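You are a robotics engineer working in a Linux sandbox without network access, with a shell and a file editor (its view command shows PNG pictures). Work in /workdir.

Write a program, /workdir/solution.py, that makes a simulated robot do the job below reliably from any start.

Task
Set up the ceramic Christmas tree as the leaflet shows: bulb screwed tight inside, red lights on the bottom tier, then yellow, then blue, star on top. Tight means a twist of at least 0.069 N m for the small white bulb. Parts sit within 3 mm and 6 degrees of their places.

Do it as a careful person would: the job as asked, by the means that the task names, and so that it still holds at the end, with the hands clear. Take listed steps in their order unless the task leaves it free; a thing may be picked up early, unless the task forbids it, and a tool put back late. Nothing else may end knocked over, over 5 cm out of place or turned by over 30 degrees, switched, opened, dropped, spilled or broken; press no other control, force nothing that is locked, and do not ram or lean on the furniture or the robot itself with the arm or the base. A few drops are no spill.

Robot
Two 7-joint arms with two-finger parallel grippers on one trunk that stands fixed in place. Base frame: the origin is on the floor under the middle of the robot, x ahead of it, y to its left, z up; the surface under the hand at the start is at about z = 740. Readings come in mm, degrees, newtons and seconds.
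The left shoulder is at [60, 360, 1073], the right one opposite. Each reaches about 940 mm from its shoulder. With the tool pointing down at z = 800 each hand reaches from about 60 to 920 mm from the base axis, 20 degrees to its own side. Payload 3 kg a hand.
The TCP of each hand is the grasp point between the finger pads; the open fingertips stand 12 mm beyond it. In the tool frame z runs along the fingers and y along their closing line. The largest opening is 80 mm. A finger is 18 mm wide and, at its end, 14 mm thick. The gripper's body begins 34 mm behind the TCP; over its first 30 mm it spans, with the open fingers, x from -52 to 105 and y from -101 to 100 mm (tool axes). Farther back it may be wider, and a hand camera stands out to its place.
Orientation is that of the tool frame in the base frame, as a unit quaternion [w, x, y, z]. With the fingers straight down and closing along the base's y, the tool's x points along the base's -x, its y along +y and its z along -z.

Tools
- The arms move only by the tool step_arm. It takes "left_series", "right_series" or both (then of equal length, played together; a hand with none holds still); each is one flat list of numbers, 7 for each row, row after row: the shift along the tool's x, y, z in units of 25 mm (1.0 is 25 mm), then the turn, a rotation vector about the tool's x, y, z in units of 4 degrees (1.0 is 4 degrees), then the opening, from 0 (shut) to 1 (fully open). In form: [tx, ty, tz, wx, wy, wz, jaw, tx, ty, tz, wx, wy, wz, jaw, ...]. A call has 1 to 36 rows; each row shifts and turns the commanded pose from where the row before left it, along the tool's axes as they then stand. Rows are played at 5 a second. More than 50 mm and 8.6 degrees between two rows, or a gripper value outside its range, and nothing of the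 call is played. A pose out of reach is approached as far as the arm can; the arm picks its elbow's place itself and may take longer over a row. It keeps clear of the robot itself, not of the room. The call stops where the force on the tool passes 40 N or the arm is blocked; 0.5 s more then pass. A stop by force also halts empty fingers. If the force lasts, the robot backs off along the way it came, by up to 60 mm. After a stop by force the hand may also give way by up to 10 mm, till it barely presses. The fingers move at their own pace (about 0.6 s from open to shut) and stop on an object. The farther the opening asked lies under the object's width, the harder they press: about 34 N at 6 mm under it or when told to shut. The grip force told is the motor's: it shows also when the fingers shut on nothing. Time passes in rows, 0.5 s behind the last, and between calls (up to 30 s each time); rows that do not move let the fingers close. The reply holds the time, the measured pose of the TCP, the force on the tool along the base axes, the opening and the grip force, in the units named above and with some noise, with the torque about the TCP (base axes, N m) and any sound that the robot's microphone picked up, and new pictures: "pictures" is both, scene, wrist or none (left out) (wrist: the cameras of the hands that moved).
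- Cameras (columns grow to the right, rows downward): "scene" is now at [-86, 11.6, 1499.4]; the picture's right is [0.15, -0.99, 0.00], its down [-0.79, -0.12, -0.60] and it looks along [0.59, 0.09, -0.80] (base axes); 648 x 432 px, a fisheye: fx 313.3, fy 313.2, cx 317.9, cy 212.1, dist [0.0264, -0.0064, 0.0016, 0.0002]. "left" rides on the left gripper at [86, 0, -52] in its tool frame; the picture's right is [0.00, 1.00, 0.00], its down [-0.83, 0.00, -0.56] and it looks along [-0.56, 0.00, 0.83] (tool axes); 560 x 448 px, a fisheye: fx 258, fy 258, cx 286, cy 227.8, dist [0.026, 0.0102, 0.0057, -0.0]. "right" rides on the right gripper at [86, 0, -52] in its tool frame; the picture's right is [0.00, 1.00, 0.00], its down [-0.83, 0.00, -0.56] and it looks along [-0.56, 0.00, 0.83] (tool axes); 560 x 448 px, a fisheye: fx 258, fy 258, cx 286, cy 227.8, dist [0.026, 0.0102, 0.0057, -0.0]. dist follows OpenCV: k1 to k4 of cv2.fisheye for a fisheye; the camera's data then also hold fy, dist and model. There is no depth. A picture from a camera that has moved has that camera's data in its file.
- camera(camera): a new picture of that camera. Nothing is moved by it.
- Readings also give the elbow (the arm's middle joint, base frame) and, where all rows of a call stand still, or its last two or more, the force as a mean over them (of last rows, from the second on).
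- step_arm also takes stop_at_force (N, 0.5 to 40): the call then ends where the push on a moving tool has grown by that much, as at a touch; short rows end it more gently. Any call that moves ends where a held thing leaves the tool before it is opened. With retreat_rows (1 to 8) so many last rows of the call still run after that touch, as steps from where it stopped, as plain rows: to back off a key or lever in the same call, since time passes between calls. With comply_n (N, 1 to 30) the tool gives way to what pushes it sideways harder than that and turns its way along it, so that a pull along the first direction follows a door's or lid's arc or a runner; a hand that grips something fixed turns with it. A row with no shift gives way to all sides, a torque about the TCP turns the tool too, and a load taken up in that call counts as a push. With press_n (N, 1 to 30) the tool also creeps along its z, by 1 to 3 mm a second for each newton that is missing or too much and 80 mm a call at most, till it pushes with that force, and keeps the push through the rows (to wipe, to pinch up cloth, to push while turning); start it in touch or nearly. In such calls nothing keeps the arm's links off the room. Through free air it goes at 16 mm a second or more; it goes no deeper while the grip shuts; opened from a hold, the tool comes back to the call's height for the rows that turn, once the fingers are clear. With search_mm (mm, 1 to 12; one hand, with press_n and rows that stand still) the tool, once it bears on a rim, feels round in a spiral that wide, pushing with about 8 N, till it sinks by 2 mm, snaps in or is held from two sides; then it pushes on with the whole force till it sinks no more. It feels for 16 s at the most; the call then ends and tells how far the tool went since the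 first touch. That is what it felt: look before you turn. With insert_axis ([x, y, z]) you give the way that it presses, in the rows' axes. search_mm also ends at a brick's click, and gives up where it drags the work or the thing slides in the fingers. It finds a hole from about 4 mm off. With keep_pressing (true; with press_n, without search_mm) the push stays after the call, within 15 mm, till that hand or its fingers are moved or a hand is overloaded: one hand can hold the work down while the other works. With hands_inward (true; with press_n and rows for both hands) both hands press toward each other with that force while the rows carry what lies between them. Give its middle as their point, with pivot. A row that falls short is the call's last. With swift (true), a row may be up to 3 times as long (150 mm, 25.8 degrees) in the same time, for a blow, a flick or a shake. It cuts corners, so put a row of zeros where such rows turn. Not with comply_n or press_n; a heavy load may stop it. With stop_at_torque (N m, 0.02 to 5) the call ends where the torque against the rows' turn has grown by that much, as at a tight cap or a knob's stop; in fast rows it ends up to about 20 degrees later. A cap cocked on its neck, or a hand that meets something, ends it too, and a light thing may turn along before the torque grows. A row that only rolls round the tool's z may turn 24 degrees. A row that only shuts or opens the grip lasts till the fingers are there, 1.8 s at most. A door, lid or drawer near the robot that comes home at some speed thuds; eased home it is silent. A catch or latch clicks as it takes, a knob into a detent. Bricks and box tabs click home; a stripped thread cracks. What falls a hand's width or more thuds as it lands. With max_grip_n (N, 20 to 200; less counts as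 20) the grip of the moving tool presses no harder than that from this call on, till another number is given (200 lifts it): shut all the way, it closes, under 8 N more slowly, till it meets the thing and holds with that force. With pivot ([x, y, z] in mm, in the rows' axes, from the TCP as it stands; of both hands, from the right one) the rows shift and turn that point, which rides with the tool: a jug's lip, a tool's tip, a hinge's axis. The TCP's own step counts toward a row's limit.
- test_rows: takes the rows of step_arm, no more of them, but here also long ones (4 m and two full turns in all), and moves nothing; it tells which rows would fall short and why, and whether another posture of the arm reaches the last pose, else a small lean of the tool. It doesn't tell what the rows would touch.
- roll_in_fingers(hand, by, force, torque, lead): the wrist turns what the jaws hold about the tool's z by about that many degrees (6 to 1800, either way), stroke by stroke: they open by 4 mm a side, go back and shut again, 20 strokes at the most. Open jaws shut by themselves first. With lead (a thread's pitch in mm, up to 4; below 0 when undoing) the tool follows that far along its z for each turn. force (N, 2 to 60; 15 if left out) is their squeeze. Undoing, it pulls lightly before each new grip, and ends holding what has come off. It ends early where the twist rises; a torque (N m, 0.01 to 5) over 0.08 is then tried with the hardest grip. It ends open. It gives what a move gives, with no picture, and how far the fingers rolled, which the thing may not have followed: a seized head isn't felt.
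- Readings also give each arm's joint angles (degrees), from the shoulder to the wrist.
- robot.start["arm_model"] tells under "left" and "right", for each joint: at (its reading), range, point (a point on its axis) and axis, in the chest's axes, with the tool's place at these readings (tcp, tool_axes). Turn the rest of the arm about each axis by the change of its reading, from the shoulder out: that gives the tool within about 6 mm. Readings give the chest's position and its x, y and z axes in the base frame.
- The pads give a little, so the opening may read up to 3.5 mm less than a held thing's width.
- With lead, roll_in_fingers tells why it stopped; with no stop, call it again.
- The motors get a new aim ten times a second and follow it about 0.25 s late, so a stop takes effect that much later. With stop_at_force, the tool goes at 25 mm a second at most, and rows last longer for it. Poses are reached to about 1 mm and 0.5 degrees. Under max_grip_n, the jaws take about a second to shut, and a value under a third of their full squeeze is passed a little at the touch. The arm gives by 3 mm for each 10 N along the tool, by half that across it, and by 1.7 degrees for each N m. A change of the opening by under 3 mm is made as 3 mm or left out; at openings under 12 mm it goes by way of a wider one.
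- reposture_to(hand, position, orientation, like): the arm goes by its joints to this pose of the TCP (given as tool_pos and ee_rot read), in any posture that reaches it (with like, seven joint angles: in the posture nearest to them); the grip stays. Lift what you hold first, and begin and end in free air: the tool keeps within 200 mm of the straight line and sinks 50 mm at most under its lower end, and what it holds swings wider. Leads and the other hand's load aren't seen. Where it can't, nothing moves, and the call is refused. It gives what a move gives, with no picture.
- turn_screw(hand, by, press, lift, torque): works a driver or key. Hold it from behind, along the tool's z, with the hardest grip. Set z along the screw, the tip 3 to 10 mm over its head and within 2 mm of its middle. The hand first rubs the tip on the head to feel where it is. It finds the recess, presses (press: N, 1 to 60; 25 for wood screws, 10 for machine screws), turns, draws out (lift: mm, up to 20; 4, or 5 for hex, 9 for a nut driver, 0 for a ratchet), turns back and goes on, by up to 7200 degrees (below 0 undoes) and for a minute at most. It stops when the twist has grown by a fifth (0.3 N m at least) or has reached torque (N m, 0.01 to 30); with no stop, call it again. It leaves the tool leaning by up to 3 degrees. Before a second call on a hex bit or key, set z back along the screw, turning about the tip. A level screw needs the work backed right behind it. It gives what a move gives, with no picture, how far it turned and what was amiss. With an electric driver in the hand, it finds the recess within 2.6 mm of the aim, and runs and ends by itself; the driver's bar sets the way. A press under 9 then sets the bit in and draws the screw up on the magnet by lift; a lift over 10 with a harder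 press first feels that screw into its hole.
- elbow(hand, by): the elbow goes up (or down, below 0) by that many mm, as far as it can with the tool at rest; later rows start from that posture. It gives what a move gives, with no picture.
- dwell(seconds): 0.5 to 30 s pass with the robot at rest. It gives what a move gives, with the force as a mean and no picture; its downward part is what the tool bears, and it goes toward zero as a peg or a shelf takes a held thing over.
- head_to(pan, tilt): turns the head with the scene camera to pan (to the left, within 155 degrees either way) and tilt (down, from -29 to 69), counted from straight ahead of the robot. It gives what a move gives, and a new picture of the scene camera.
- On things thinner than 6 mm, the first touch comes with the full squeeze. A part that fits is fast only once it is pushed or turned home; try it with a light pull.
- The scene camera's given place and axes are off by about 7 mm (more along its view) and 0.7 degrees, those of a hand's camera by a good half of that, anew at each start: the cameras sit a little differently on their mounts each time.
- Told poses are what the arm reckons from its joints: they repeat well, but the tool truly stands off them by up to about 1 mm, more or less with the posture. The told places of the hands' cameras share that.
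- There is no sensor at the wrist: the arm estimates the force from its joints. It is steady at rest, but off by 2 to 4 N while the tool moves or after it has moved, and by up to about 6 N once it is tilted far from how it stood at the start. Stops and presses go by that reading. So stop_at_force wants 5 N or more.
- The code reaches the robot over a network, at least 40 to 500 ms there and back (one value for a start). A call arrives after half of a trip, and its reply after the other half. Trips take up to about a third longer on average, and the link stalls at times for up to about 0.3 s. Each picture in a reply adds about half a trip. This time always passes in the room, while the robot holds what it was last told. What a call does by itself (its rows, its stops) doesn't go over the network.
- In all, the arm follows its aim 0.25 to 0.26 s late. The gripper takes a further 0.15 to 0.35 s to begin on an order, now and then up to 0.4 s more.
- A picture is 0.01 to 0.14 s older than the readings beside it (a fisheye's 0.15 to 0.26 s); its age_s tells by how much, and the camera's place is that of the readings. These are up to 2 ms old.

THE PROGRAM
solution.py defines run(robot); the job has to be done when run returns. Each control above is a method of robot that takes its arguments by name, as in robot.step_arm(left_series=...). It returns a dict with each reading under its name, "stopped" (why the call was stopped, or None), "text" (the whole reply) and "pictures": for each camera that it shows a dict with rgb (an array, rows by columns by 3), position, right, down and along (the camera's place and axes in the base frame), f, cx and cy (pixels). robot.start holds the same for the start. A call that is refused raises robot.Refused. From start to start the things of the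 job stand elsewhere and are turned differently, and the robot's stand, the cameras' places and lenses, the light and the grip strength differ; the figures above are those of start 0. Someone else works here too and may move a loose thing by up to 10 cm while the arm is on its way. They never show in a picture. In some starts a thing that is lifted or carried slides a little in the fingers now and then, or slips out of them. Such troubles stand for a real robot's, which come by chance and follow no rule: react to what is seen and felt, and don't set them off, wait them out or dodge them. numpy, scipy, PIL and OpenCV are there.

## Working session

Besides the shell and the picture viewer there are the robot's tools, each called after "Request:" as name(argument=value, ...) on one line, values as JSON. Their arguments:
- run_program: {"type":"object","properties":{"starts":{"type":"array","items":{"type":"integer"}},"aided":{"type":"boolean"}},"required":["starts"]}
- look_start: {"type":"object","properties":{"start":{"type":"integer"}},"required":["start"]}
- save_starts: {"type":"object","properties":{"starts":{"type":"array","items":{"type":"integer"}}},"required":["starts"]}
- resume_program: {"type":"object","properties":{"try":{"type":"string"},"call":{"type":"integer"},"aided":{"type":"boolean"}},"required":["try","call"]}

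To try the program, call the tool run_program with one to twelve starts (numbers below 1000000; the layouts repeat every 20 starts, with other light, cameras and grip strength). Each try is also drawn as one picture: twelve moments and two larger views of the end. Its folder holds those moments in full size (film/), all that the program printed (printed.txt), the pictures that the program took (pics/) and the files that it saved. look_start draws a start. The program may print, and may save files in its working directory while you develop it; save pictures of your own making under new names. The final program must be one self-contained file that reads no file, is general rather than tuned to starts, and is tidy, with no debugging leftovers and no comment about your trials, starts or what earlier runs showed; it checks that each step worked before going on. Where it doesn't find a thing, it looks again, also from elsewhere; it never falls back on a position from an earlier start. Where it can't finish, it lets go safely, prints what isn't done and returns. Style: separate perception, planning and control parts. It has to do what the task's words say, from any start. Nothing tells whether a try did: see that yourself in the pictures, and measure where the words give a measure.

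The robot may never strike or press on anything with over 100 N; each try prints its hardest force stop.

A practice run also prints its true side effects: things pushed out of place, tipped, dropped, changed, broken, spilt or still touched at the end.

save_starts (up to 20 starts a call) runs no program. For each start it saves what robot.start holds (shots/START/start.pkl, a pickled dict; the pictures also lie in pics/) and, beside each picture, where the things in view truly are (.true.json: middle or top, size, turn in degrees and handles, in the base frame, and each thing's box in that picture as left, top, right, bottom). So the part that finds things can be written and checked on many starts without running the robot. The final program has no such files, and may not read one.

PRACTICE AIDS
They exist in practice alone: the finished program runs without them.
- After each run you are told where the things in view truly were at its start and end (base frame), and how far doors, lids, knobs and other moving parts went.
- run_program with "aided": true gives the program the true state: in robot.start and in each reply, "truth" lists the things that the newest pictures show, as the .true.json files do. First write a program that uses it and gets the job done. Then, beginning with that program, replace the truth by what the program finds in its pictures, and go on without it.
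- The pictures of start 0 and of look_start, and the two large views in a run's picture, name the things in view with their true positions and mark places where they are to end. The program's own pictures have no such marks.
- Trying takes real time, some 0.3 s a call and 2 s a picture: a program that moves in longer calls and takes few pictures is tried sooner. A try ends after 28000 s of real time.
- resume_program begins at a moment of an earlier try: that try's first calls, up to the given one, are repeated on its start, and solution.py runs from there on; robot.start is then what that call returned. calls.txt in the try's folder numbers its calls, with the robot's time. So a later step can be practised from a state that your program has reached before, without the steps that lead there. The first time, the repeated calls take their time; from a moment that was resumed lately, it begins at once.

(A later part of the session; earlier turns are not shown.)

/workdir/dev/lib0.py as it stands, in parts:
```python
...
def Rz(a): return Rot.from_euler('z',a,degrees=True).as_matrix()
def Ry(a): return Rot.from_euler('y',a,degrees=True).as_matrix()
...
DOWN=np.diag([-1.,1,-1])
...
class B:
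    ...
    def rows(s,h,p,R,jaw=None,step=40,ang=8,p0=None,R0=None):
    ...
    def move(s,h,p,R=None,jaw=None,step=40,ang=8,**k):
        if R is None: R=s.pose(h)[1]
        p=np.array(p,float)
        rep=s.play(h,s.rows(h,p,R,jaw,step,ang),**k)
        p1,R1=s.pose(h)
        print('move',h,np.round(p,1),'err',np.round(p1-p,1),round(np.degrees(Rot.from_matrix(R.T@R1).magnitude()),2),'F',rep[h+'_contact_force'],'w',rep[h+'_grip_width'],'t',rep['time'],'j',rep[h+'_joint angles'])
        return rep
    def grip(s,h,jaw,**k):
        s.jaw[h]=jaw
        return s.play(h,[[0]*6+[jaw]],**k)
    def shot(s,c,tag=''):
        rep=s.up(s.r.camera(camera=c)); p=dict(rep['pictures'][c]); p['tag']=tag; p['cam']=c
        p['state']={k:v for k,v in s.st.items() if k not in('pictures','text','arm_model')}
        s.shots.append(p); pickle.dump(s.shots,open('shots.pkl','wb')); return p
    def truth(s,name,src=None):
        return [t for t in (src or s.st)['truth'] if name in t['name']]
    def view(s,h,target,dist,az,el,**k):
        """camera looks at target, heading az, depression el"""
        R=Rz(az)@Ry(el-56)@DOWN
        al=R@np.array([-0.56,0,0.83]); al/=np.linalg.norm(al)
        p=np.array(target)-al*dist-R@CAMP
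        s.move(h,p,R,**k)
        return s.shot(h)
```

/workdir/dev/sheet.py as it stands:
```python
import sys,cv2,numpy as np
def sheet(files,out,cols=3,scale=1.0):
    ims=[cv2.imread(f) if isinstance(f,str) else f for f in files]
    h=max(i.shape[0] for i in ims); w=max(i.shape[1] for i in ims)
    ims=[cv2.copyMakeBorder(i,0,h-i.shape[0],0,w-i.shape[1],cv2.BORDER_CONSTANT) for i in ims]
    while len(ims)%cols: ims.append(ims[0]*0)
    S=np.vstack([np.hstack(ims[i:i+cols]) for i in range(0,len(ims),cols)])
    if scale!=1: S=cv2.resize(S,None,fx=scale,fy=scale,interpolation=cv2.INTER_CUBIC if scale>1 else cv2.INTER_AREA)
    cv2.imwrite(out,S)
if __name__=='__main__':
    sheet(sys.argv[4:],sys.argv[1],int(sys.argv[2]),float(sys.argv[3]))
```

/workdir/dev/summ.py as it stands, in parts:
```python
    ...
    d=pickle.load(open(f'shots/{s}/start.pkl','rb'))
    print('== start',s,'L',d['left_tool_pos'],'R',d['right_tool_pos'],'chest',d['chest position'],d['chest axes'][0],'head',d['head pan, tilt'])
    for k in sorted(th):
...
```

View /workdir/dev/a.png

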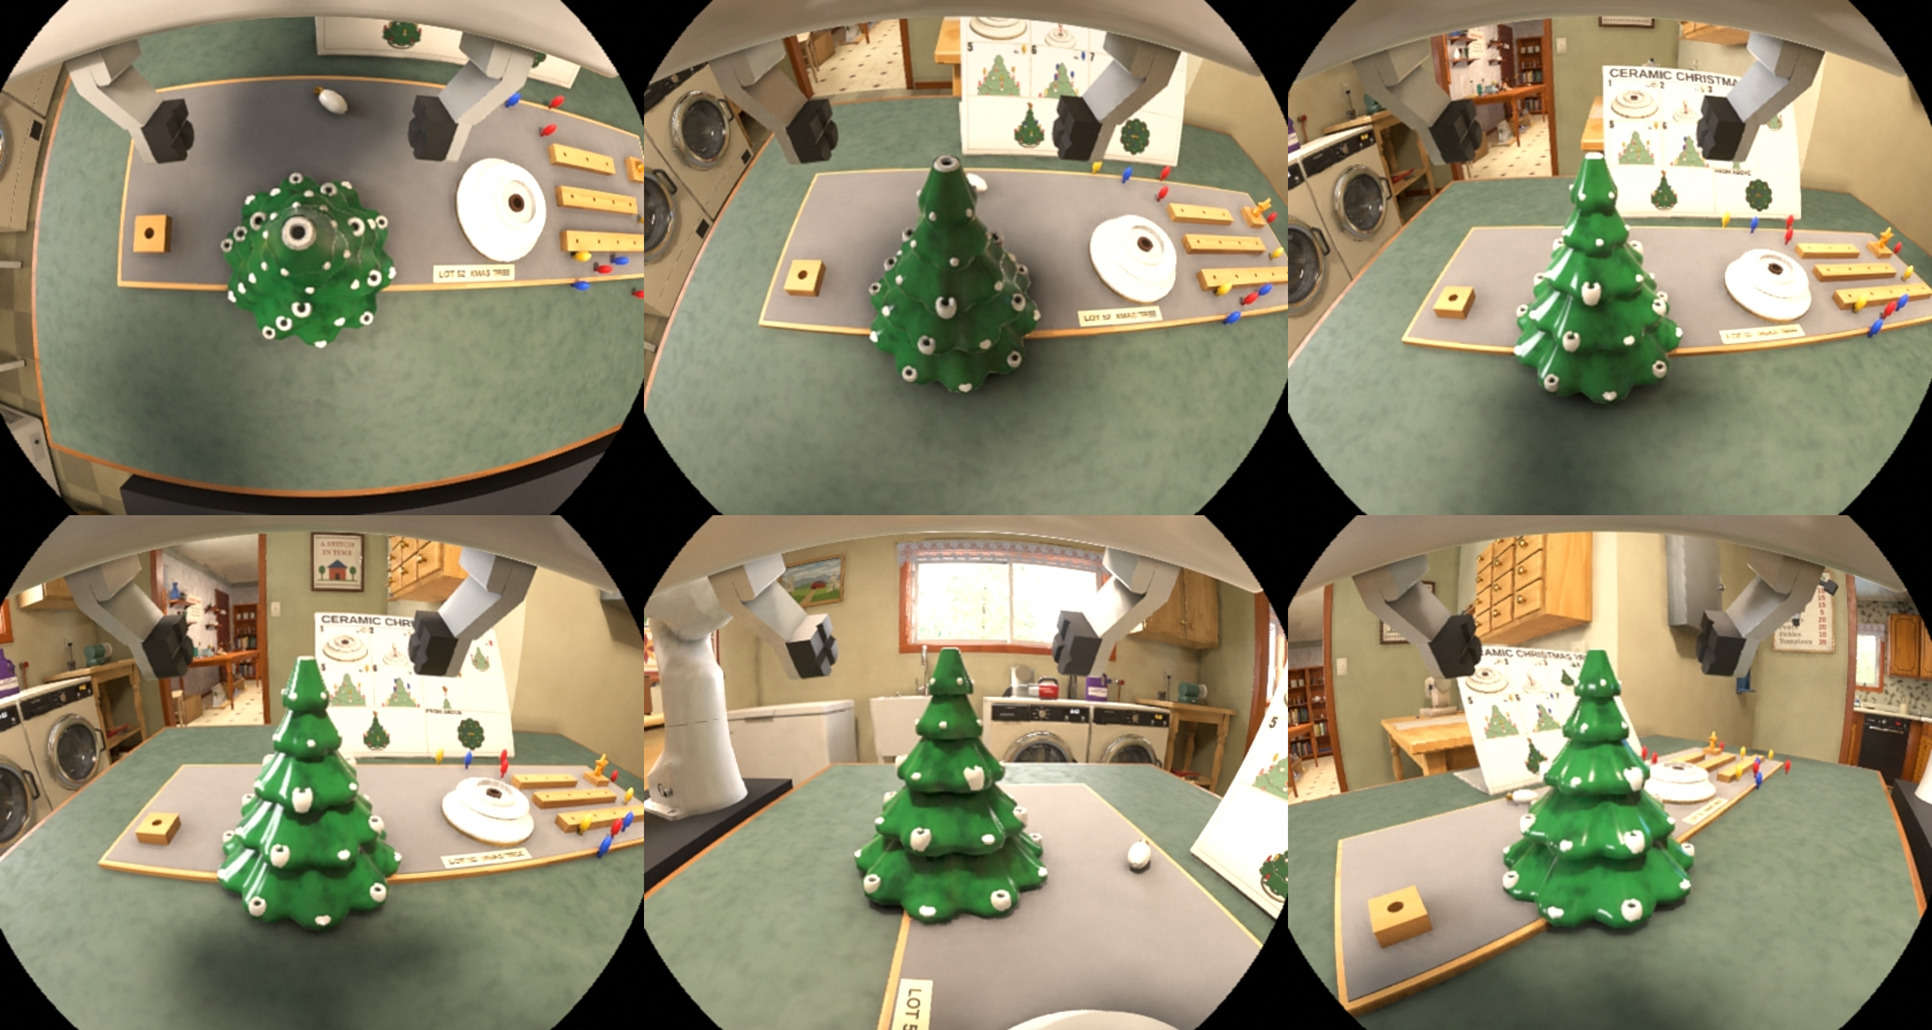

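View /workdir/dev/b.png

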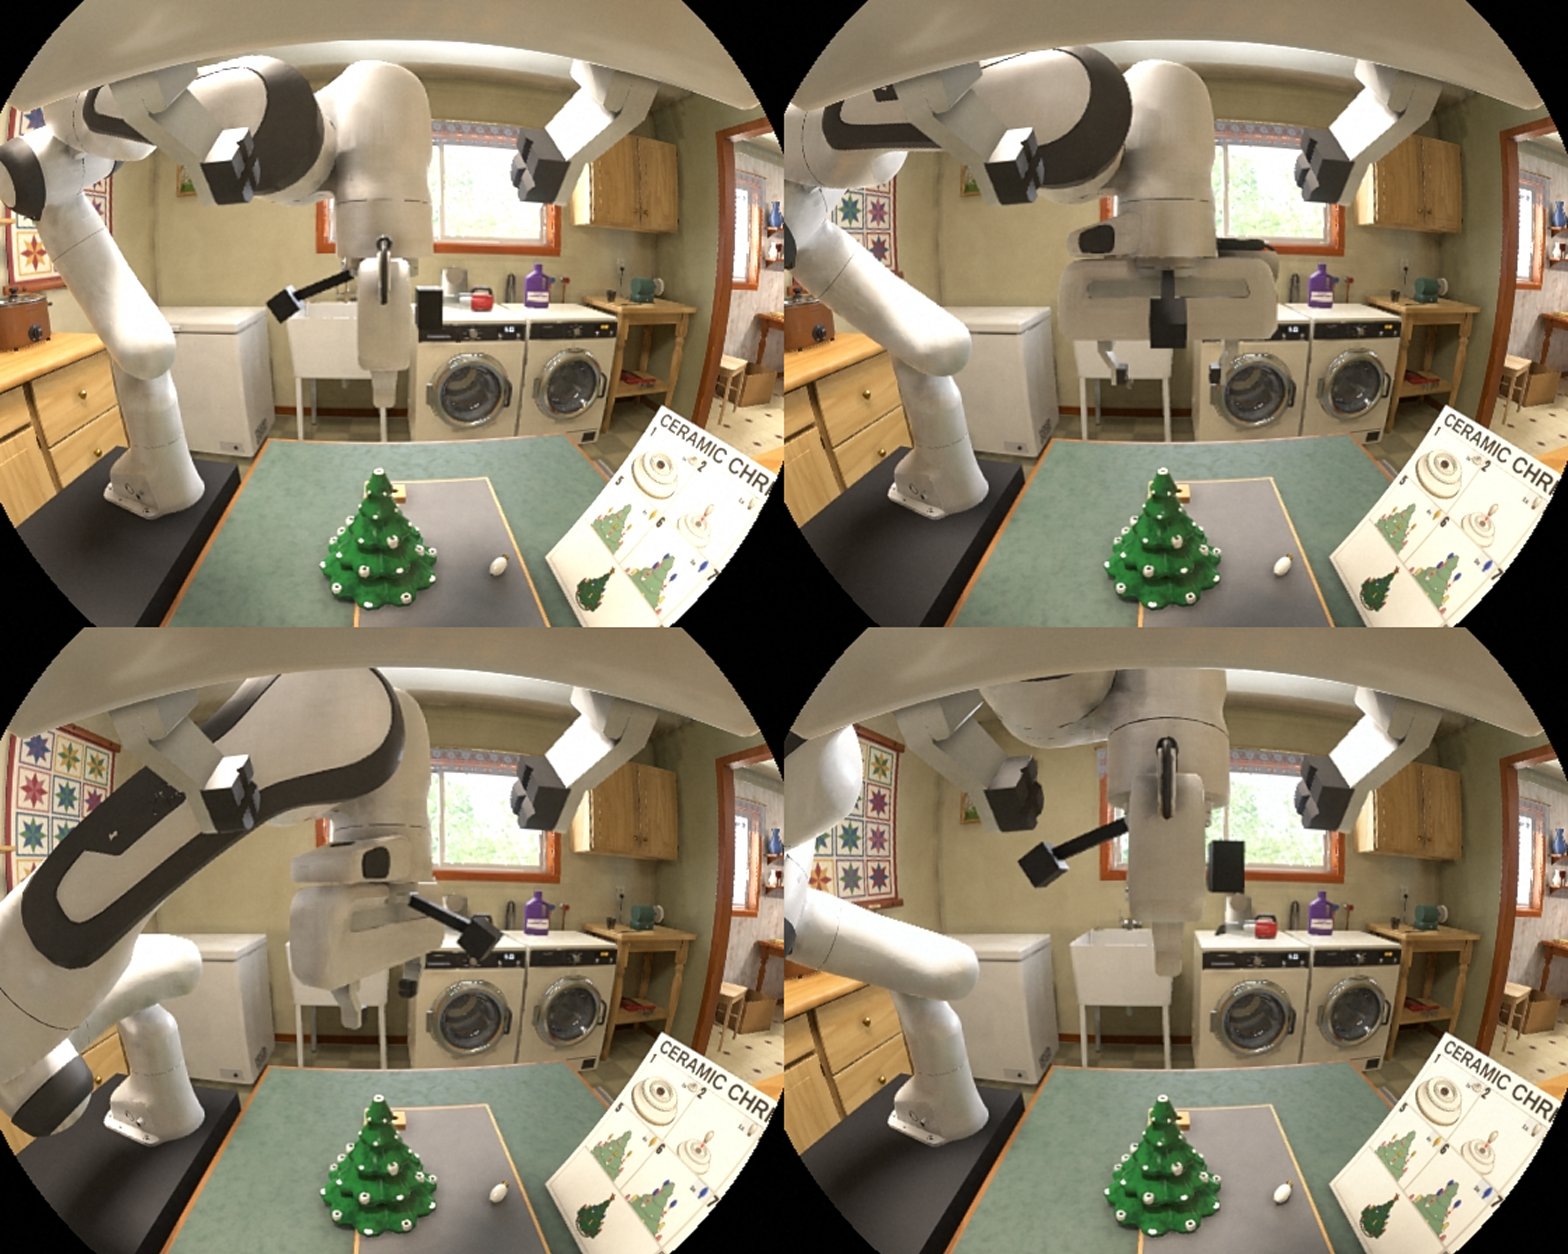

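```bash
cd /workdir; cat > dev/cam.py <<'E'
import numpy as np, cv2, pickle
from scipy.spatial.transform import Rotation as Rot
def qR(q): return Rot.from_quat([q[1],q[2],q[3],q[0]]).as_matrix()
class Cam:
    def __init__(s,p,d=None):
        s.p=p; s.pos=np.array(p['position'],float); R=np.array([p['right'],p['down'],p['along']],float).T
        u,_,v=np.linalg.svd(R); s.R=u@v
        if d is not None:
            s.pos=s.pos+s.R@d[:3]; s.R=s.R@Rot.from_rotvec(np.radians(d[3:6])).as_matrix()
        s.f=np.array([p['f'],p['fy']]); s.c=np.array([p['cx'],p['cy']]); s.k=np.array(p['dist'])
    def proj(s,X):
        q=(np.asarray(X,float)-s.pos)@s.R; r=np.hypot(q[...,0],q[...,1])+1e-12; t=np.arctan2(r,q[...,2]); t2=t*t
        td=t*(1+t2*(s.k[0]+t2*(s.k[1]+t2*(s.k[2]+t2*s.k[3]))))
        return q[...,:2]*(td/r)[...,None]*s.f+s.c
    def ray(s,uv):
        m=(np.asarray(uv,float)-s.c)/s.f; td=np.hypot(m[...,0],m[...,1])+1e-12; t=td.copy()
        for _ in range(8):
            t2=t*t; t=td/(1+t2*(s.k[0]+t2*(s.k[1]+t2*(s.k[2]+t2*s.k[3]))))
        q=np.concatenate([m*(np.sin(t)/td)[...,None],np.cos(t)[...,None]],-1)
        return q@s.R.T
    def hit(s,uv,z):
        d=s.ray(uv); return s.pos+d*((z-s.pos[2])/d[...,2])[...,None]
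    def sample(s,X,img=None):
        uv=s.proj(X).astype(np.float32)
        return cv2.remap(s.p['rgb'] if img is None else img,uv[...,0],uv[...,1],cv2.INTER_CUBIC)
def plane_view(c,o,ex,ey,rx,ry,res,grid=10):
    xs=np.arange(rx[0],rx[1],res); ys=np.arange(ry[0],ry[1],res)
    X=np.array(o)+xs[None,:,None]*np.array(ex)+ys[:,None,None]*np.array(ey)
    im=c.sample(X)[...,::-1].copy()
    if grid:
        ov=im.copy()
        for g in range(int(np.ceil(rx[0]/grid))*grid,int(rx[1]),grid):
            x=int((g-rx[0])/res); cv2.line(ov,(x,0),(x,im.shape[0]),(255,255,0),1); cv2.putText(im,str(g),(x+1,10),0,0.35,(0,0,255),1);cv2.putText(ov,str(g),(x+1,10),0,0.35,(0,0,255),1)
        for g in range(int(np.ceil(ry[0]/grid))*grid,int(ry[1]),grid):
            y=int((g-ry[0])/res); cv2.line(ov,(0,y),(im.shape[1],y),(255,255,0),1); cv2.putText(im,str(g),(1,y-1),0,0.35,(0,0,255),1);cv2.putText(ov,str(g),(1,y-1),0,0.35,(0,0,255),1)
        im=cv2.addWeighted(im,0.7,ov,0.3,0)
    return im
E
python3 - <<'E'
import sys; sys.path.insert(0,'/workdir/dev')
from sheet import *; from cam import *
S=pickle.load(open('runs/004_start0/shots.pkl','rb'))
out=[]
for i,ax in((-2,0),(-4,1)):
    s=S[i]; R=qR(s['state']['left_ee_rot']); p=s['state']['left_tool_pos']
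    out.append(plane_view(Cam(s),p,R[:,ax],R[:,2],(-125,125),(-220,30),0.33,20))
sheet(out,'dev/a.png',2)
sheet([cv2.resize(cv2.rotate(S[i]['rgb'][...,::-1].copy(),cv2.ROTATE_180)[y:y+190,170:370],None,fx=3,fy=3,interpolation=cv2.INTER_CUBIC) for i,y in ((0,130),(1,160),(2,170))],'dev/b.png',3)
E
```

```text
(no output)
```

View /workdir/dev/a.png

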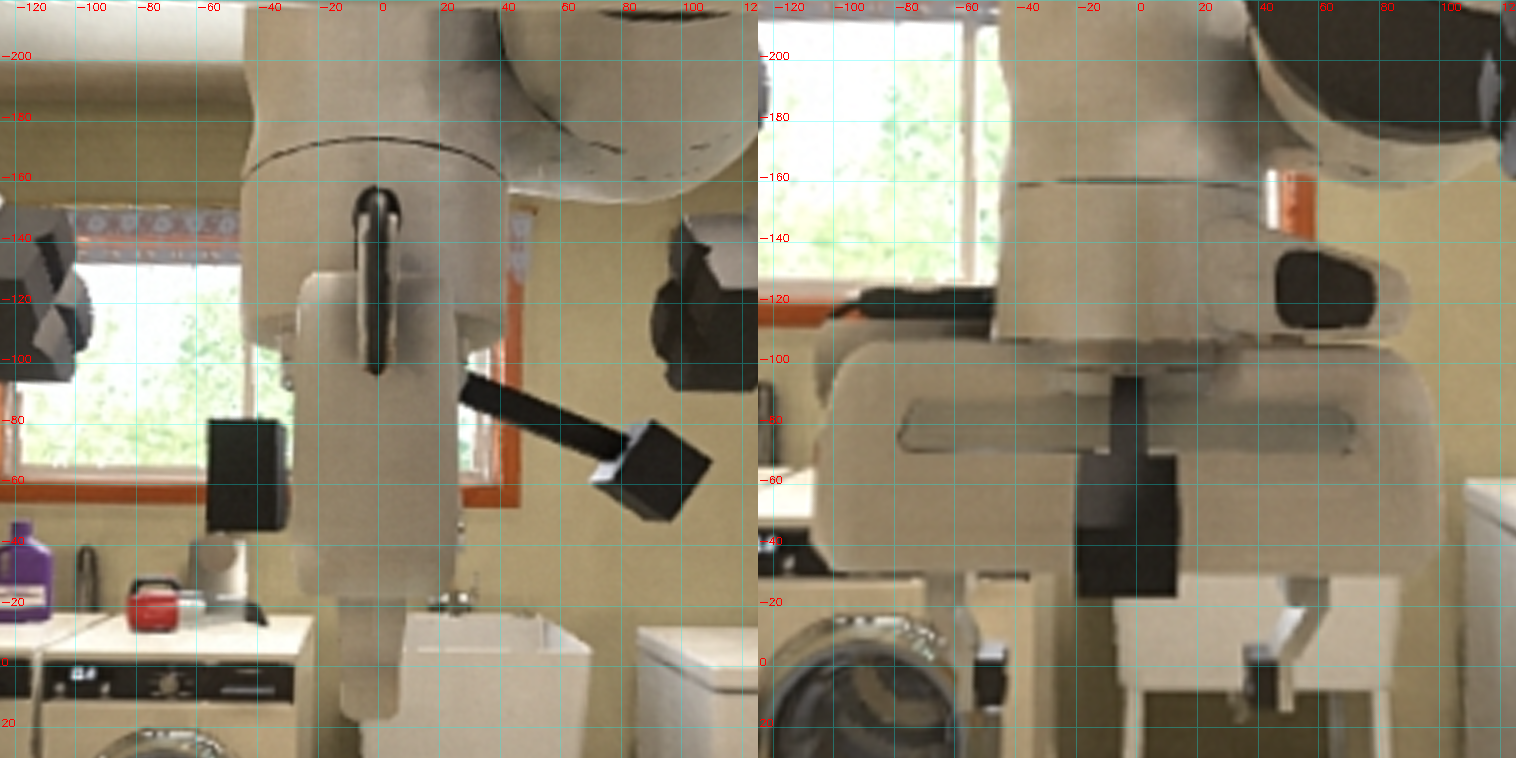

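View /workdir/dev/b.png

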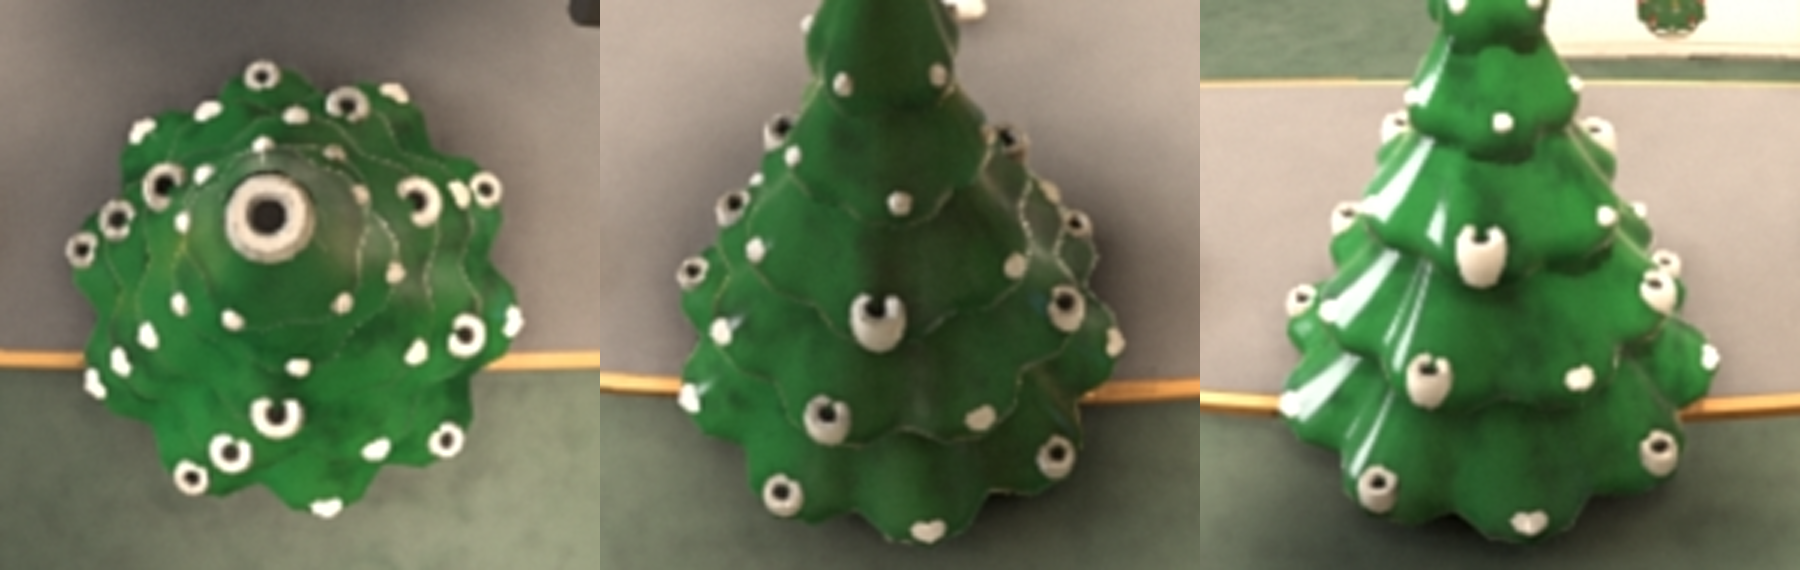

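```bash
cd /workdir; cat > dev/ba0.py <<'E'
import sys; sys.path.insert(0,'/workdir/dev')
from sheet import *; from cam import *
from scipy.optimize import least_squares
from scipy import ndimage as ni
S=[s for s in pickle.load(open('runs/004_start0/shots.pkl','rb')) if s['cam']=='left']
def blobs(s):
    w=s['rgb'].astype(np.float32); w=np.minimum(w[...,0],w[...,1])*0.5+w[...,1]*0.5
    best=None
    out=[]
    for sg in (1.0,1.5,2.2,3.2):
        g=cv2.GaussianBlur(w,(0,0),sg)
        xx=cv2.Sobel(g,-1,2,0,ksize=3)/4; yy=cv2.Sobel(g,-1,0,2,ksize=3)/4; xy=cv2.Sobel(g,-1,1,1,ksize=3)/4
        lam=((xx+yy)/2-np.sqrt(((xx-yy)/2)**2+xy**2))*sg*sg
        out.append(lam)
    L=np.max(out,0); A=np.argmax(out,0)
    m=(L==ni.maximum_filter(L,7))&(L>8)
    r=[]
    for y,x in zip(*np.nonzero(m)):
        if 3<y<444 and 3<x<556:
            l=out[A[y,x]]
            dx=0.5*(l[y,x-1]-l[y,x+1])/(l[y,x-1]-2*l[y,x]+l[y,x+1]); dy=0.5*(l[y-1,x]-l[y+1,x])/(l[y-1,x]-2*l[y,x]+l[y+1,x])
            r.append((x+dx,y+dy,L[y,x]))
    return np.array(r)
Bs=[blobs(s) for s in S]
c0=Cam(S[0])
# holes picked in the zoomed top view
Z=np.array([(268,214),(262,74),(486,189),(446,440),(191,477),(81,248),(347,103),(465,334),(231,453),(117,218),(163,186),(417,203),(277,414)])
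uv=np.c_[559-((Z[:,0]+.5)/3-.5+170),447-((Z[:,1]+.5)/3-.5+130)]
X=[]
for u in uv:
    best=None
    for z in np.arange(755,945,1.):
        P=c0.hit(u,z); sc=0
        for s,b in zip(S,Bs):
            d=np.linalg.norm(b[:,:2]-Cam(s).proj(P),axis=1).min(); sc+=np.exp(-d*d/50)
        if best is None or sc>best[0]: best=(sc,P)
    X.append(best[1]); print(best)
X=np.array(X); d=np.zeros(6)
for gate in (9,6,3,2,1.5):
    obs=[]
    for i,(s,b) in enumerate(zip(S,Bs)):
        c=Cam(s,d)
        for j,P in enumerate(X):
            v=c.pos-P
            if v[2]/np.linalg.norm(v)<0.55: continue
            e=np.linalg.norm(b[:,:2]-c.proj(P),axis=1)
            if e.min()<gate: obs.append((i,j,b[e.argmin(),:2]))
    def res(p):
        C=[Cam(s,p[:6]) for s in S]; X=p[6:].reshape(-1,3)
        return np.concatenate([C[i].proj(X[j])-u for i,j,u in obs])
    r=least_squares(res,np.r_[d,X.ravel()],loss='soft_l1',f_scale=0.5); d=r.x[:6]; X=r.x[6:].reshape(-1,3)
    print(len(obs),np.sqrt(np.mean(r.fun**2)),d.round(2))
for P in X:
    v=P-X[0]; print(P.round(1),'r %.1f az %.1f dz %.1f'%(np.hypot(*v[:2]),np.degrees(np.arctan2(v[1],v[0])),v[2]))
pickle.dump((d,X),open('dev/ba0.pkl','wb'))
E
python3 dev/ba0.py
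```

```text
(np.float64(11.222615430751308), array([495.38972522, 226.03567163, 935.        ]))
(np.float64(12.380534649979476), array([580.35849868, 238.0056497 , 760.        ]))
(np.float64(16.212487196181968), array([532.4490343 , 149.05752876, 762.        ]))
(np.float64(16.225661310101046), array([434.36028839, 166.71665761, 763.        ]))
(np.float64(17.43600067989169), array([420.59514745, 265.1176976 , 764.        ]))
(np.float64(13.515811207522818), array([509.22874851, 308.50145536, 766.        ]))
(np.float64(9.86537761067414), array([553.69526156, 206.22207891, 806.        ]))
(np.float64(14.224136946604757), array([475.4573249 , 167.67412651, 805.        ]))
(np.float64(17.405772710625165), array([437.06963715, 245.01195949, 808.        ]))
(np.float64(14.466619383091766), array([514.29106192, 283.1559411 , 809.        ]))
(np.float64(13.037911785883484), array([516.63818143, 259.59697051, 851.        ]))
(np.float64(9.80207793409625), array([512.50531292, 188.85837103, 845.        ]))
(np.float64(16.458821802377), array([454.02247742, 228.30608184, 847.        ]))
225 2.828307358799028 [-1.31 -0.56  4.39  0.11 -0.59  0.24]
223 1.0245304551986736 [-5.39 -0.52  8.14  0.1   0.04  0.63]
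221 0.6554086886805753 [-5.86 -0.74  8.7   0.06  0.13  0.5 ]
212 0.5632027057100377 [-5.79 -0.66  8.67  0.07  0.11  0.55]
200 0.49584769180473476 [-5.9  -0.64  8.15  0.07  0.13  0.53]
[493.7 220.  933.6] r 0.0 az 0.0 dz 0.0
[575.1 231.9 763.2] r 82.3 az 8.3 dz -170.5
[529.3 147.2 765.4] r 81.0 az -64.0 dz -168.2
[434.8 163.9 765.7] r 81.4 az -136.4 dz -168.0
[421.9 259.3 765.3] r 81.8 az 151.3 dz -168.4
[508.3 300.9 766. ] r 82.2 az 79.8 dz -167.6
[549.9 201.  806.2] r 59.3 az -18.7 dz -127.4
[474.4 164.4 806.8] r 58.9 az -109.2 dz -126.8
[437.8 239.9 806.8] r 59.4 az 160.4 dz -126.9
[513.3 276.3 807. ] r 59.6 az 70.8 dz -126.7
[516.2 253.1 846.3] r 40.0 az 55.9 dz -87.4
[511.2 184.5 846.4] r 39.6 az -63.7 dz -87.3
[454.2 223.4 846.4] r 39.6 az 175.1 dz -87.2
```

```bash
cd /workdir; python3 - <<'E'
import sys; sys.path.insert(0,'/workdir/dev')
from sheet import *; from cam import *
d,X=pickle.load(open('dev/ba0.pkl','rb'))
S3=pickle.load(open('runs/003_start0/shots.pkl','rb'))
S=pickle.load(open('runs/004_start0/shots.pkl','rb'))
a=plane_view(Cam(S3[-1],d),[675,197,759.5],[1,0,0],[0,-1,0],(-35,35),(-35,35),0.1,10)
out=[a]
for i in (13,18):
    c=Cam(S[i],d); v=np.array([494,220,749.])-c.pos; v[2]=0; v/=np.linalg.norm(v)
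    out.append(plane_view(c,[493.7,220,749],[v[1],-v[0],0],[0,0,-1],(-100,100),(-195,15),0.3,10))
sheet(out,'dev/a.png',3)
E
```

```text
(no output)
```

View /workdir/dev/a.png

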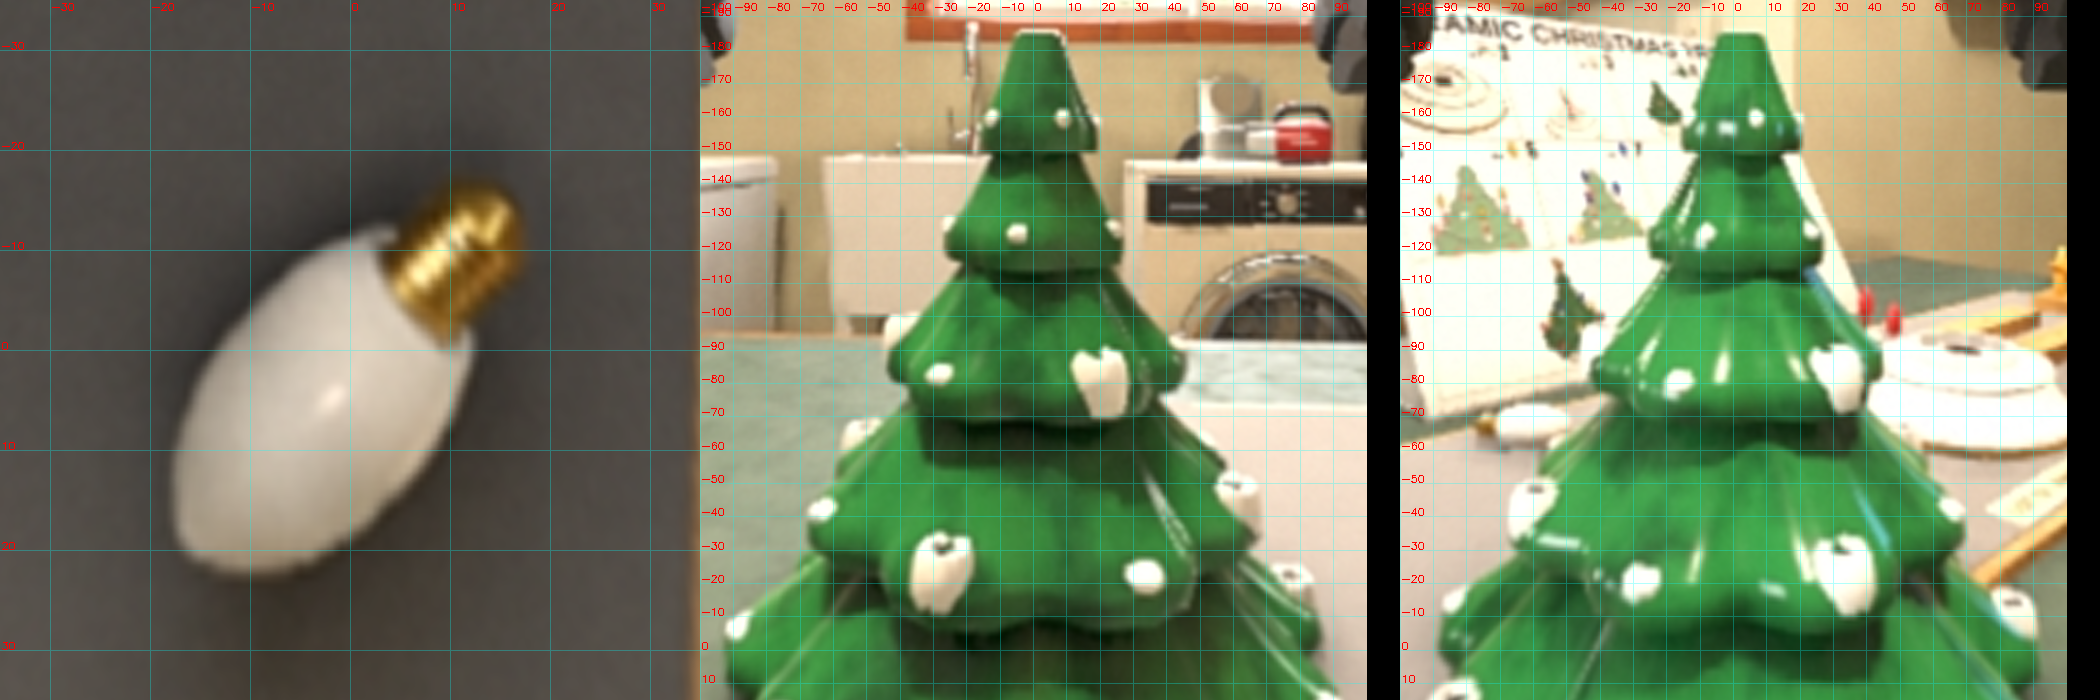

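```bash
cd /workdir; cat dev/lib0.py > solution.py; cat >> solution.py <<'E'
def say(b,h,rep): print('   ',[l for l in rep['text'].split('\n') if not any(k in l for k in('chest','joint','elbow','head pan','left_' if h=='right' else 'right_'))])
def run(robot):
    b=B(robot)
    b.move('right',[450,-300,1000],DOWN)
    G=np.array([671.5,191.5,760.5])
    R=Rz(49)@Ry(-20)@DOWN
    b.move('left',G+[0,0,260],R,jaw=0.5)
    b.move('left',G+[0,0,60],R); b.shot('left')
    b.move('left',G,R,step=10,stop_at_force=8)
    say(b,'left',b.grip('left',0,max_grip_n=20)); b.shot('left')
    b.move('left',G+[0,0,150],R,step=25); b.shot('left')
    b.move('left',[600,50,1000],R)
    R2=Rz(-30)@Ry(-70)@Rz(180)@DOWN
    print(robot.test_rows(left_series=[x for r in b.rows('left',np.array([552,-7,900.]),Rz(-30)@Ry(70)@DOWN,step=500,ang=90) for x in r])['text'])
    R2=Rz(135)@Ry(70)@DOWN
    print(robot.test_rows(left_series=[x for r in b.rows('left',np.array([552,-7,900.]),R2,step=500,ang=90) for x in r])['text'])
    R2=Rz(180)@Ry(70)@DOWN
    print(robot.test_rows(left_series=[x for r in b.rows('left',np.array([552,-7,900.]),R2,step=500,ang=90) for x in r])['text'])
    R2=Rz(-120)@Ry(70)@DOWN
    print(robot.test_rows(left_series=[x for r in b.rows('left',np.array([552,-7,900.]),R2,step=500,ang=90) for x in r])['text'])
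    print(b.st['truth'])
E
```

```text
(no output)
```

Request:
run_program(starts=[0], aided=true)

```text
start 0: the program ran to its end; ended at 17 s after 14 calls; force stops 0; side effects: xt bulb is still touched; picture: runs/005_start0/film.png
truly, at the start (base frame, mm): tree base middle [552.0, -7.0, 770.0], turned -117.0 degrees; ceramic tree middle [494.0, 219.0, 842.0], turned 27.0 degrees; red peg light middle [476.0, -182.0, 766.0], turned 146.0 degrees; red peg light middle [717.0, -135.0, 766.0], turned -9.0 degrees; red peg light middle [642.0, -395.0, 757.0], turned 80.0 degrees; red peg light middle [665.0, -102.0, 766.0], turned -177.0 degrees; red peg light middle [434.0, -302.0, 757.0], turned 46.0 degrees; yellow peg light middle [494.0, -133.0, 766.0], turned 51.0 degrees; yellow peg light middle [498.0, -396.0, 757.0], turned -76.0 degrees; yellow peg light middle [717.0, 1.0, 766.0], turned -162.0 degrees; yellow peg light middle [552.0, -320.0, 766.0], turned -100.0 degrees; blue peg light middle [456.0, -140.0, 757.0], turned 53.0 degrees; blue peg light middle [701.0, -48.0, 766.0], turned 36.0 degrees; blue peg light middle [487.0, -227.0, 766.0], turned -99.0 degrees; orange star middle [640.0, -330.0, 780.0], turned -90.0 degrees; small white bulb middle [675.0, 197.0, 759.0], turned 1.0 degrees
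truly, at the end (base frame, mm): tree base middle [552.0, -7.0, 770.0], turned -117.0 degrees; ceramic tree middle [494.0, 219.0, 842.0], turned 27.0 degrees; red peg light middle [476.0, -182.0, 766.0], turned 146.0 degrees; red peg light middle [717.0, -135.0, 766.0], turned -9.0 degrees; red peg light middle [642.0, -395.0, 757.0], turned 80.0 degrees; red peg light middle [665.0, -102.0, 766.0], turned -177.0 degrees; red peg light middle [434.0, -302.0, 757.0], turned 46.0 degrees; yellow peg light middle [494.0, -133.0, 766.0], turned 51.0 degrees; yellow peg light middle [498.0, -396.0, 757.0], turned -76.0 degrees; yellow peg light middle [717.0, 1.0, 766.0], turned -162.0 degrees; yellow peg light middle [552.0, -320.0, 766.0], turned -100.0 degrees; blue peg light middle [456.0, -140.0, 757.0], turned 53.0 degrees; blue peg light middle [701.0, -48.0, 766.0], turned 36.0 degrees; blue peg light middle [487.0, -227.0, 766.0], turned -99.0 degrees; orange star middle [640.0, -330.0, 780.0], turned -90.0 degrees; small white bulb middle [603.0, 55.0, 995.0], turned -39.0 degrees
ould meet the other arm; short by 29.0 mm and 40.0 degrees; no clear posture reaches the last pose from here; it does with the tool turned by [13.0, -7.0, 0.0] degrees about the base axes)
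[{'name': 'tree base', 'centre': [552.0, -7.0, 770.0], 'size': [124.0, 124.0, 42.0], 'yaw': -117.0, 'tilt': 0, 'foot_top_z': [749.0, 791.0]}, {'name': 'ceramic tree', 'centre': [494.0, 219.0, 842.0], 'size': [173.0, 176.0, 187.0], 'yaw': 27.0, 'tilt': 0, 'foot_top_z': [749.0, 936.0]}, {'name': 'red peg light', 'centre': [476.0, -182.0, 766.0], 'size': [12.0, 12.0, 34.0], 'yaw': 146.0, 'tilt': 0, 'foot_top_z': [749.0, 782.0]}, {'name': 'red peg light', 'centre': [717.0, -135.0, 766.0], 'size': [12.0, 12.0, 34.0], 'yaw': -9.0, 'tilt': 0, 'foot_top_z': [749.0, 782.0]}, {'name': 'red peg light', 'centre': [642.0, -395.0, 757.0], 'size': [12.0, 12.0, 34.0], 'yaw': 80.0, 'tilt': 0, 'foot_top_z': [740.0, 774.0]}, {'name': 'red peg light', 'centre': [665.0, -102.0, 766.0], 'size': [12.0, 12.0, 34.0], 'yaw': -177.0, 'tilt': 0, 'foot_top_z': [749.0, 782.0]}, {'name': 'red peg light', 'centre': [434.0, -302.0, 757.0], 'size': [12.0, 12.0, 34.0], 'yaw': 46.0, 'tilt': 0, 'foot_top_z': [740.0, 774.0]}, {'name': 'yellow peg light', 'centre': [494.0, -133.0, 766.0], 'size': [12.0, 12.0, 34.0], 'yaw': 51.0, 'tilt': 0, 'foot_top_z': [749.0, 782.0]}, {'name': 'yellow peg light', 'centre': [498.0, -396.0, 757.0], 'size': [12.0, 12.0, 34.0], 'yaw': -76.0, 'tilt': 0, 'foot_top_z': [740.0, 774.0]}, {'name': 'yellow peg light', 'centre': [717.0, 1.0, 766.0], 'size': [12.0, 12.0, 34.0], 'yaw': -162.0, 'tilt': 0, 'foot_top_z': [749.0, 782.0]}, {'name': 'yellow peg light', 'centre': [552.0, -320.0, 766.0], 'size': [12.0, 12.0, 34.0], 'yaw': -100.0, 'tilt': 0, 'foot_top_z': [749.0, 782.0]}, {'name': 'blue peg light', 'centre': [456.0, -140.0, 757.0], 'size': [12.0, 12.0, 34.0], 'yaw': 53.0, 'tilt': 0, 'foot_top_z': [740.0, 774.0]}, {'name': 'blue peg light', 'centre': [701.0, -48.0, 766.0], 'size':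 [12.0, 12.0, 34.0], 'yaw': 36.0, 'tilt': 0, 'foot_top_z': [749.0, 782.0]}, {'name': 'blue peg light', 'centre': [487.0, -227.0, 766.0], 'size': [12.0, 12.0, 34.0], 'yaw': -99.0, 'tilt': 0, 'foot_top_z': [749.0, 782.0]}, {'name': 'orange star', 'centre': [640.0, -330.0, 780.0], 'size': [40.0, 10.0, 56.0], 'yaw': -90.0, 'tilt': 0, 'foot_top_z': [752.0, 808.0]}, {'name': 'small white bulb', 'centre': [603.0, 55.0, 995.0], 'size': [21.0, 21.0, 47.0], 'yaw': -39.0, 'tilt': 89, 'foot_top_z': [982.0, 1008.0]}]
```

```bash
cd /workdir; grep -v "^\[{" runs/005_start0/printed.txt | cut -c1-900; python3 - <<'E'
import sys; sys.path.insert(0,'/workdir/dev')
from sheet import *; from cam import *
S=pickle.load(open('runs/005_start0/shots.pkl','rb'))
sheet([cv2.rotate(s['rgb'][...,::-1].copy(),cv2.ROTATE_180)[20:260,150:400] for s in S],'dev/a.png',3,2)
E
```

```text
move right [ 450. -300. 1000.] err [ 0.1  0.8 -0.2] 0.11 F [-0.5, 1.2, -0.8] w 79.9 t 1.4 j [5.6, -21.1, 3.3, 152.2, 1.6, 48.8, 7.5]
move left [ 671.5  191.5 1020.5] err [0.3 0.4 0.5] 0.26 F [0.9, 0.2, 0.9] w 40.0 t 3.6 j [16.6, 14.2, 2.8, 110.0, -25.1, 50.7, 83.5]
move left [671.5 191.5 820.5] err [-0.6 -0.2 -0.2] 0.22 F [0.5, -1.0, 0.4] w 40.0 t 5.6 j [19.6, 33.9, -2.5, 111.9, -34.6, 30.7, 96.3]
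STOP stopped in row 6 (left hand): the force on the tool changed by as much as was asked; the commanded pose now lies on the row's line, as far along as the tool got
move left [671.5 191.5 760.5] err [-1.   0.   3.2] 0.14 F [0.3, -0.1, 1.3] w 40.0 t 9.5 j [21.1, 41.2, -4.7, 109.3, -36.4, 26.1, 99.4]
    ['time: 11.6', 'left_tool_pos: [670.5, 191.6, 763.8]', 'left_ee_rot: [0.157, -0.409, 0.896, 0.072]', 'left_contact_force: [1.0, -0.3, 0.6]', 'left_mean force: [0.89, -0.25, 0.58]', 'left_ft_torque: [0.09, 0.02, 0.12]', 'left_grip_width: 20.0', 'left_finger_force: 19.6']
move left [671.5 191.5 910.5] err [ 0.4  0.3 -0.2] 0.27 F [1.7, -0.2, -1.4] w 19.6 t 13.8 j [19.1, 23.8, -0.9, 113.1, -29.3, 39.1, 89.7]
move left [ 600.   50. 1000.] err [-0.9 -0.2 -0.7] 0.38 F [1.3, 0.6, -0.1] w 19.6 t 15.9 j [29.7, 16.0, 5.2, 109.4, -26.2, 55.3, 98.5]
left hand would fall short: row 2 (row 2: the arm is stretched; short by 28.0 mm and 26.0 degrees; no clear posture reaches the last pose from here)
every row is in reach
every row is in reach
left hand would fall short: row 2 (row 2: the arm would meet the other arm; short by 29.0 mm and 40.0 degrees; no clear posture reaches the last pose from here; it does with the tool turned by [13.0, -7.0, 0.0] degrees about the base axes)
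```

View /workdir/dev/a.png

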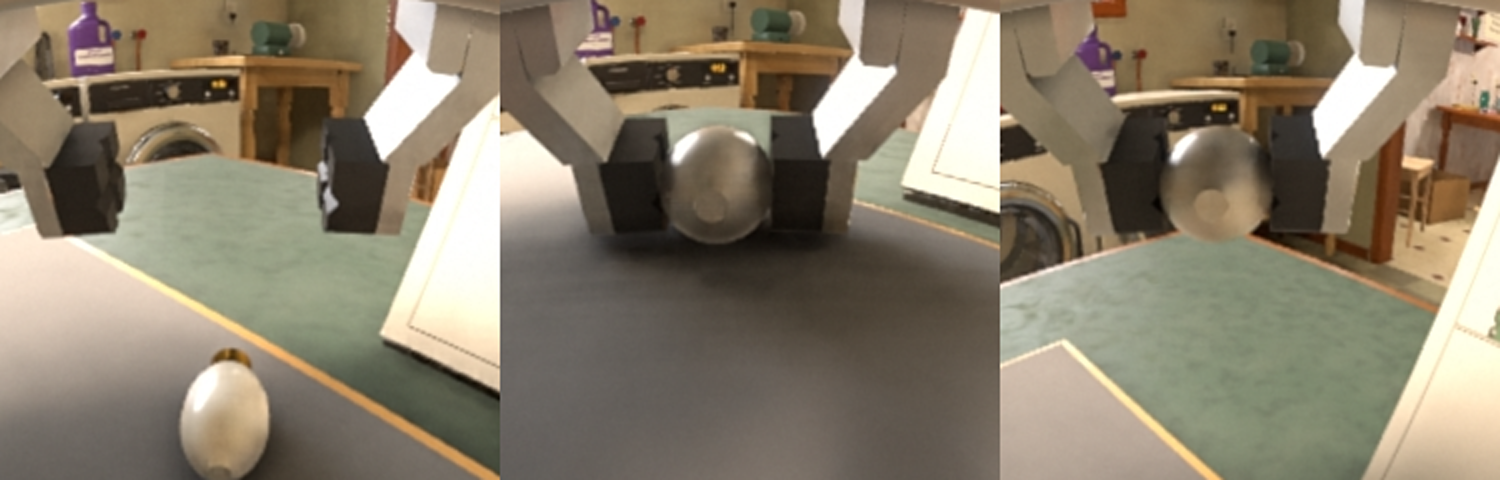

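```bash
cd /workdir; cat dev/lib0.py > solution.py; cat >> solution.py <<'E'
def say(b,h,rep): print('   ',[l for l in rep['text'].split('\n') if not any(k in l for k in('chest','joint','elbow','head pan','left_' if h=='right' else 'right_'))])
def via(b,h,p,azs,**k):
    for R in azs: b.move(h,p,R,**k)
def run(robot):
    b=B(robot); b.jaw['left']=0
    b.move('right',[380,-300,900],DOWN)
    for j in (1,0.5,0.2,0):
        b.grip('right',j); robot.dwell(seconds=0.5); b.shot('right','jaw')
    b.grip('right',1)
    via(b,'left',[520,100,1050],[Rz(-30)@DOWN,Rz(-110)@DOWN,Rz(-180)@Ry(20)@DOWN])
    b.move('left',[552,50,1050],Rz(-200)@Ry(70)@DOWN)
    b.move('left',[552,-7,980])
    b.move('right',[480,-250,1000],Rz(70)@DOWN)
    b.view('right',[552,-7,960],270,70,25)
    b.move('left',[552,-7,860],stop_at_force=8)
    b.view('right',[552,-7,830],270,70,25)
    b.shot('left'); b.shot('scene')
    print(b.truth('bulb'))
E
```

```text
(no output)
```

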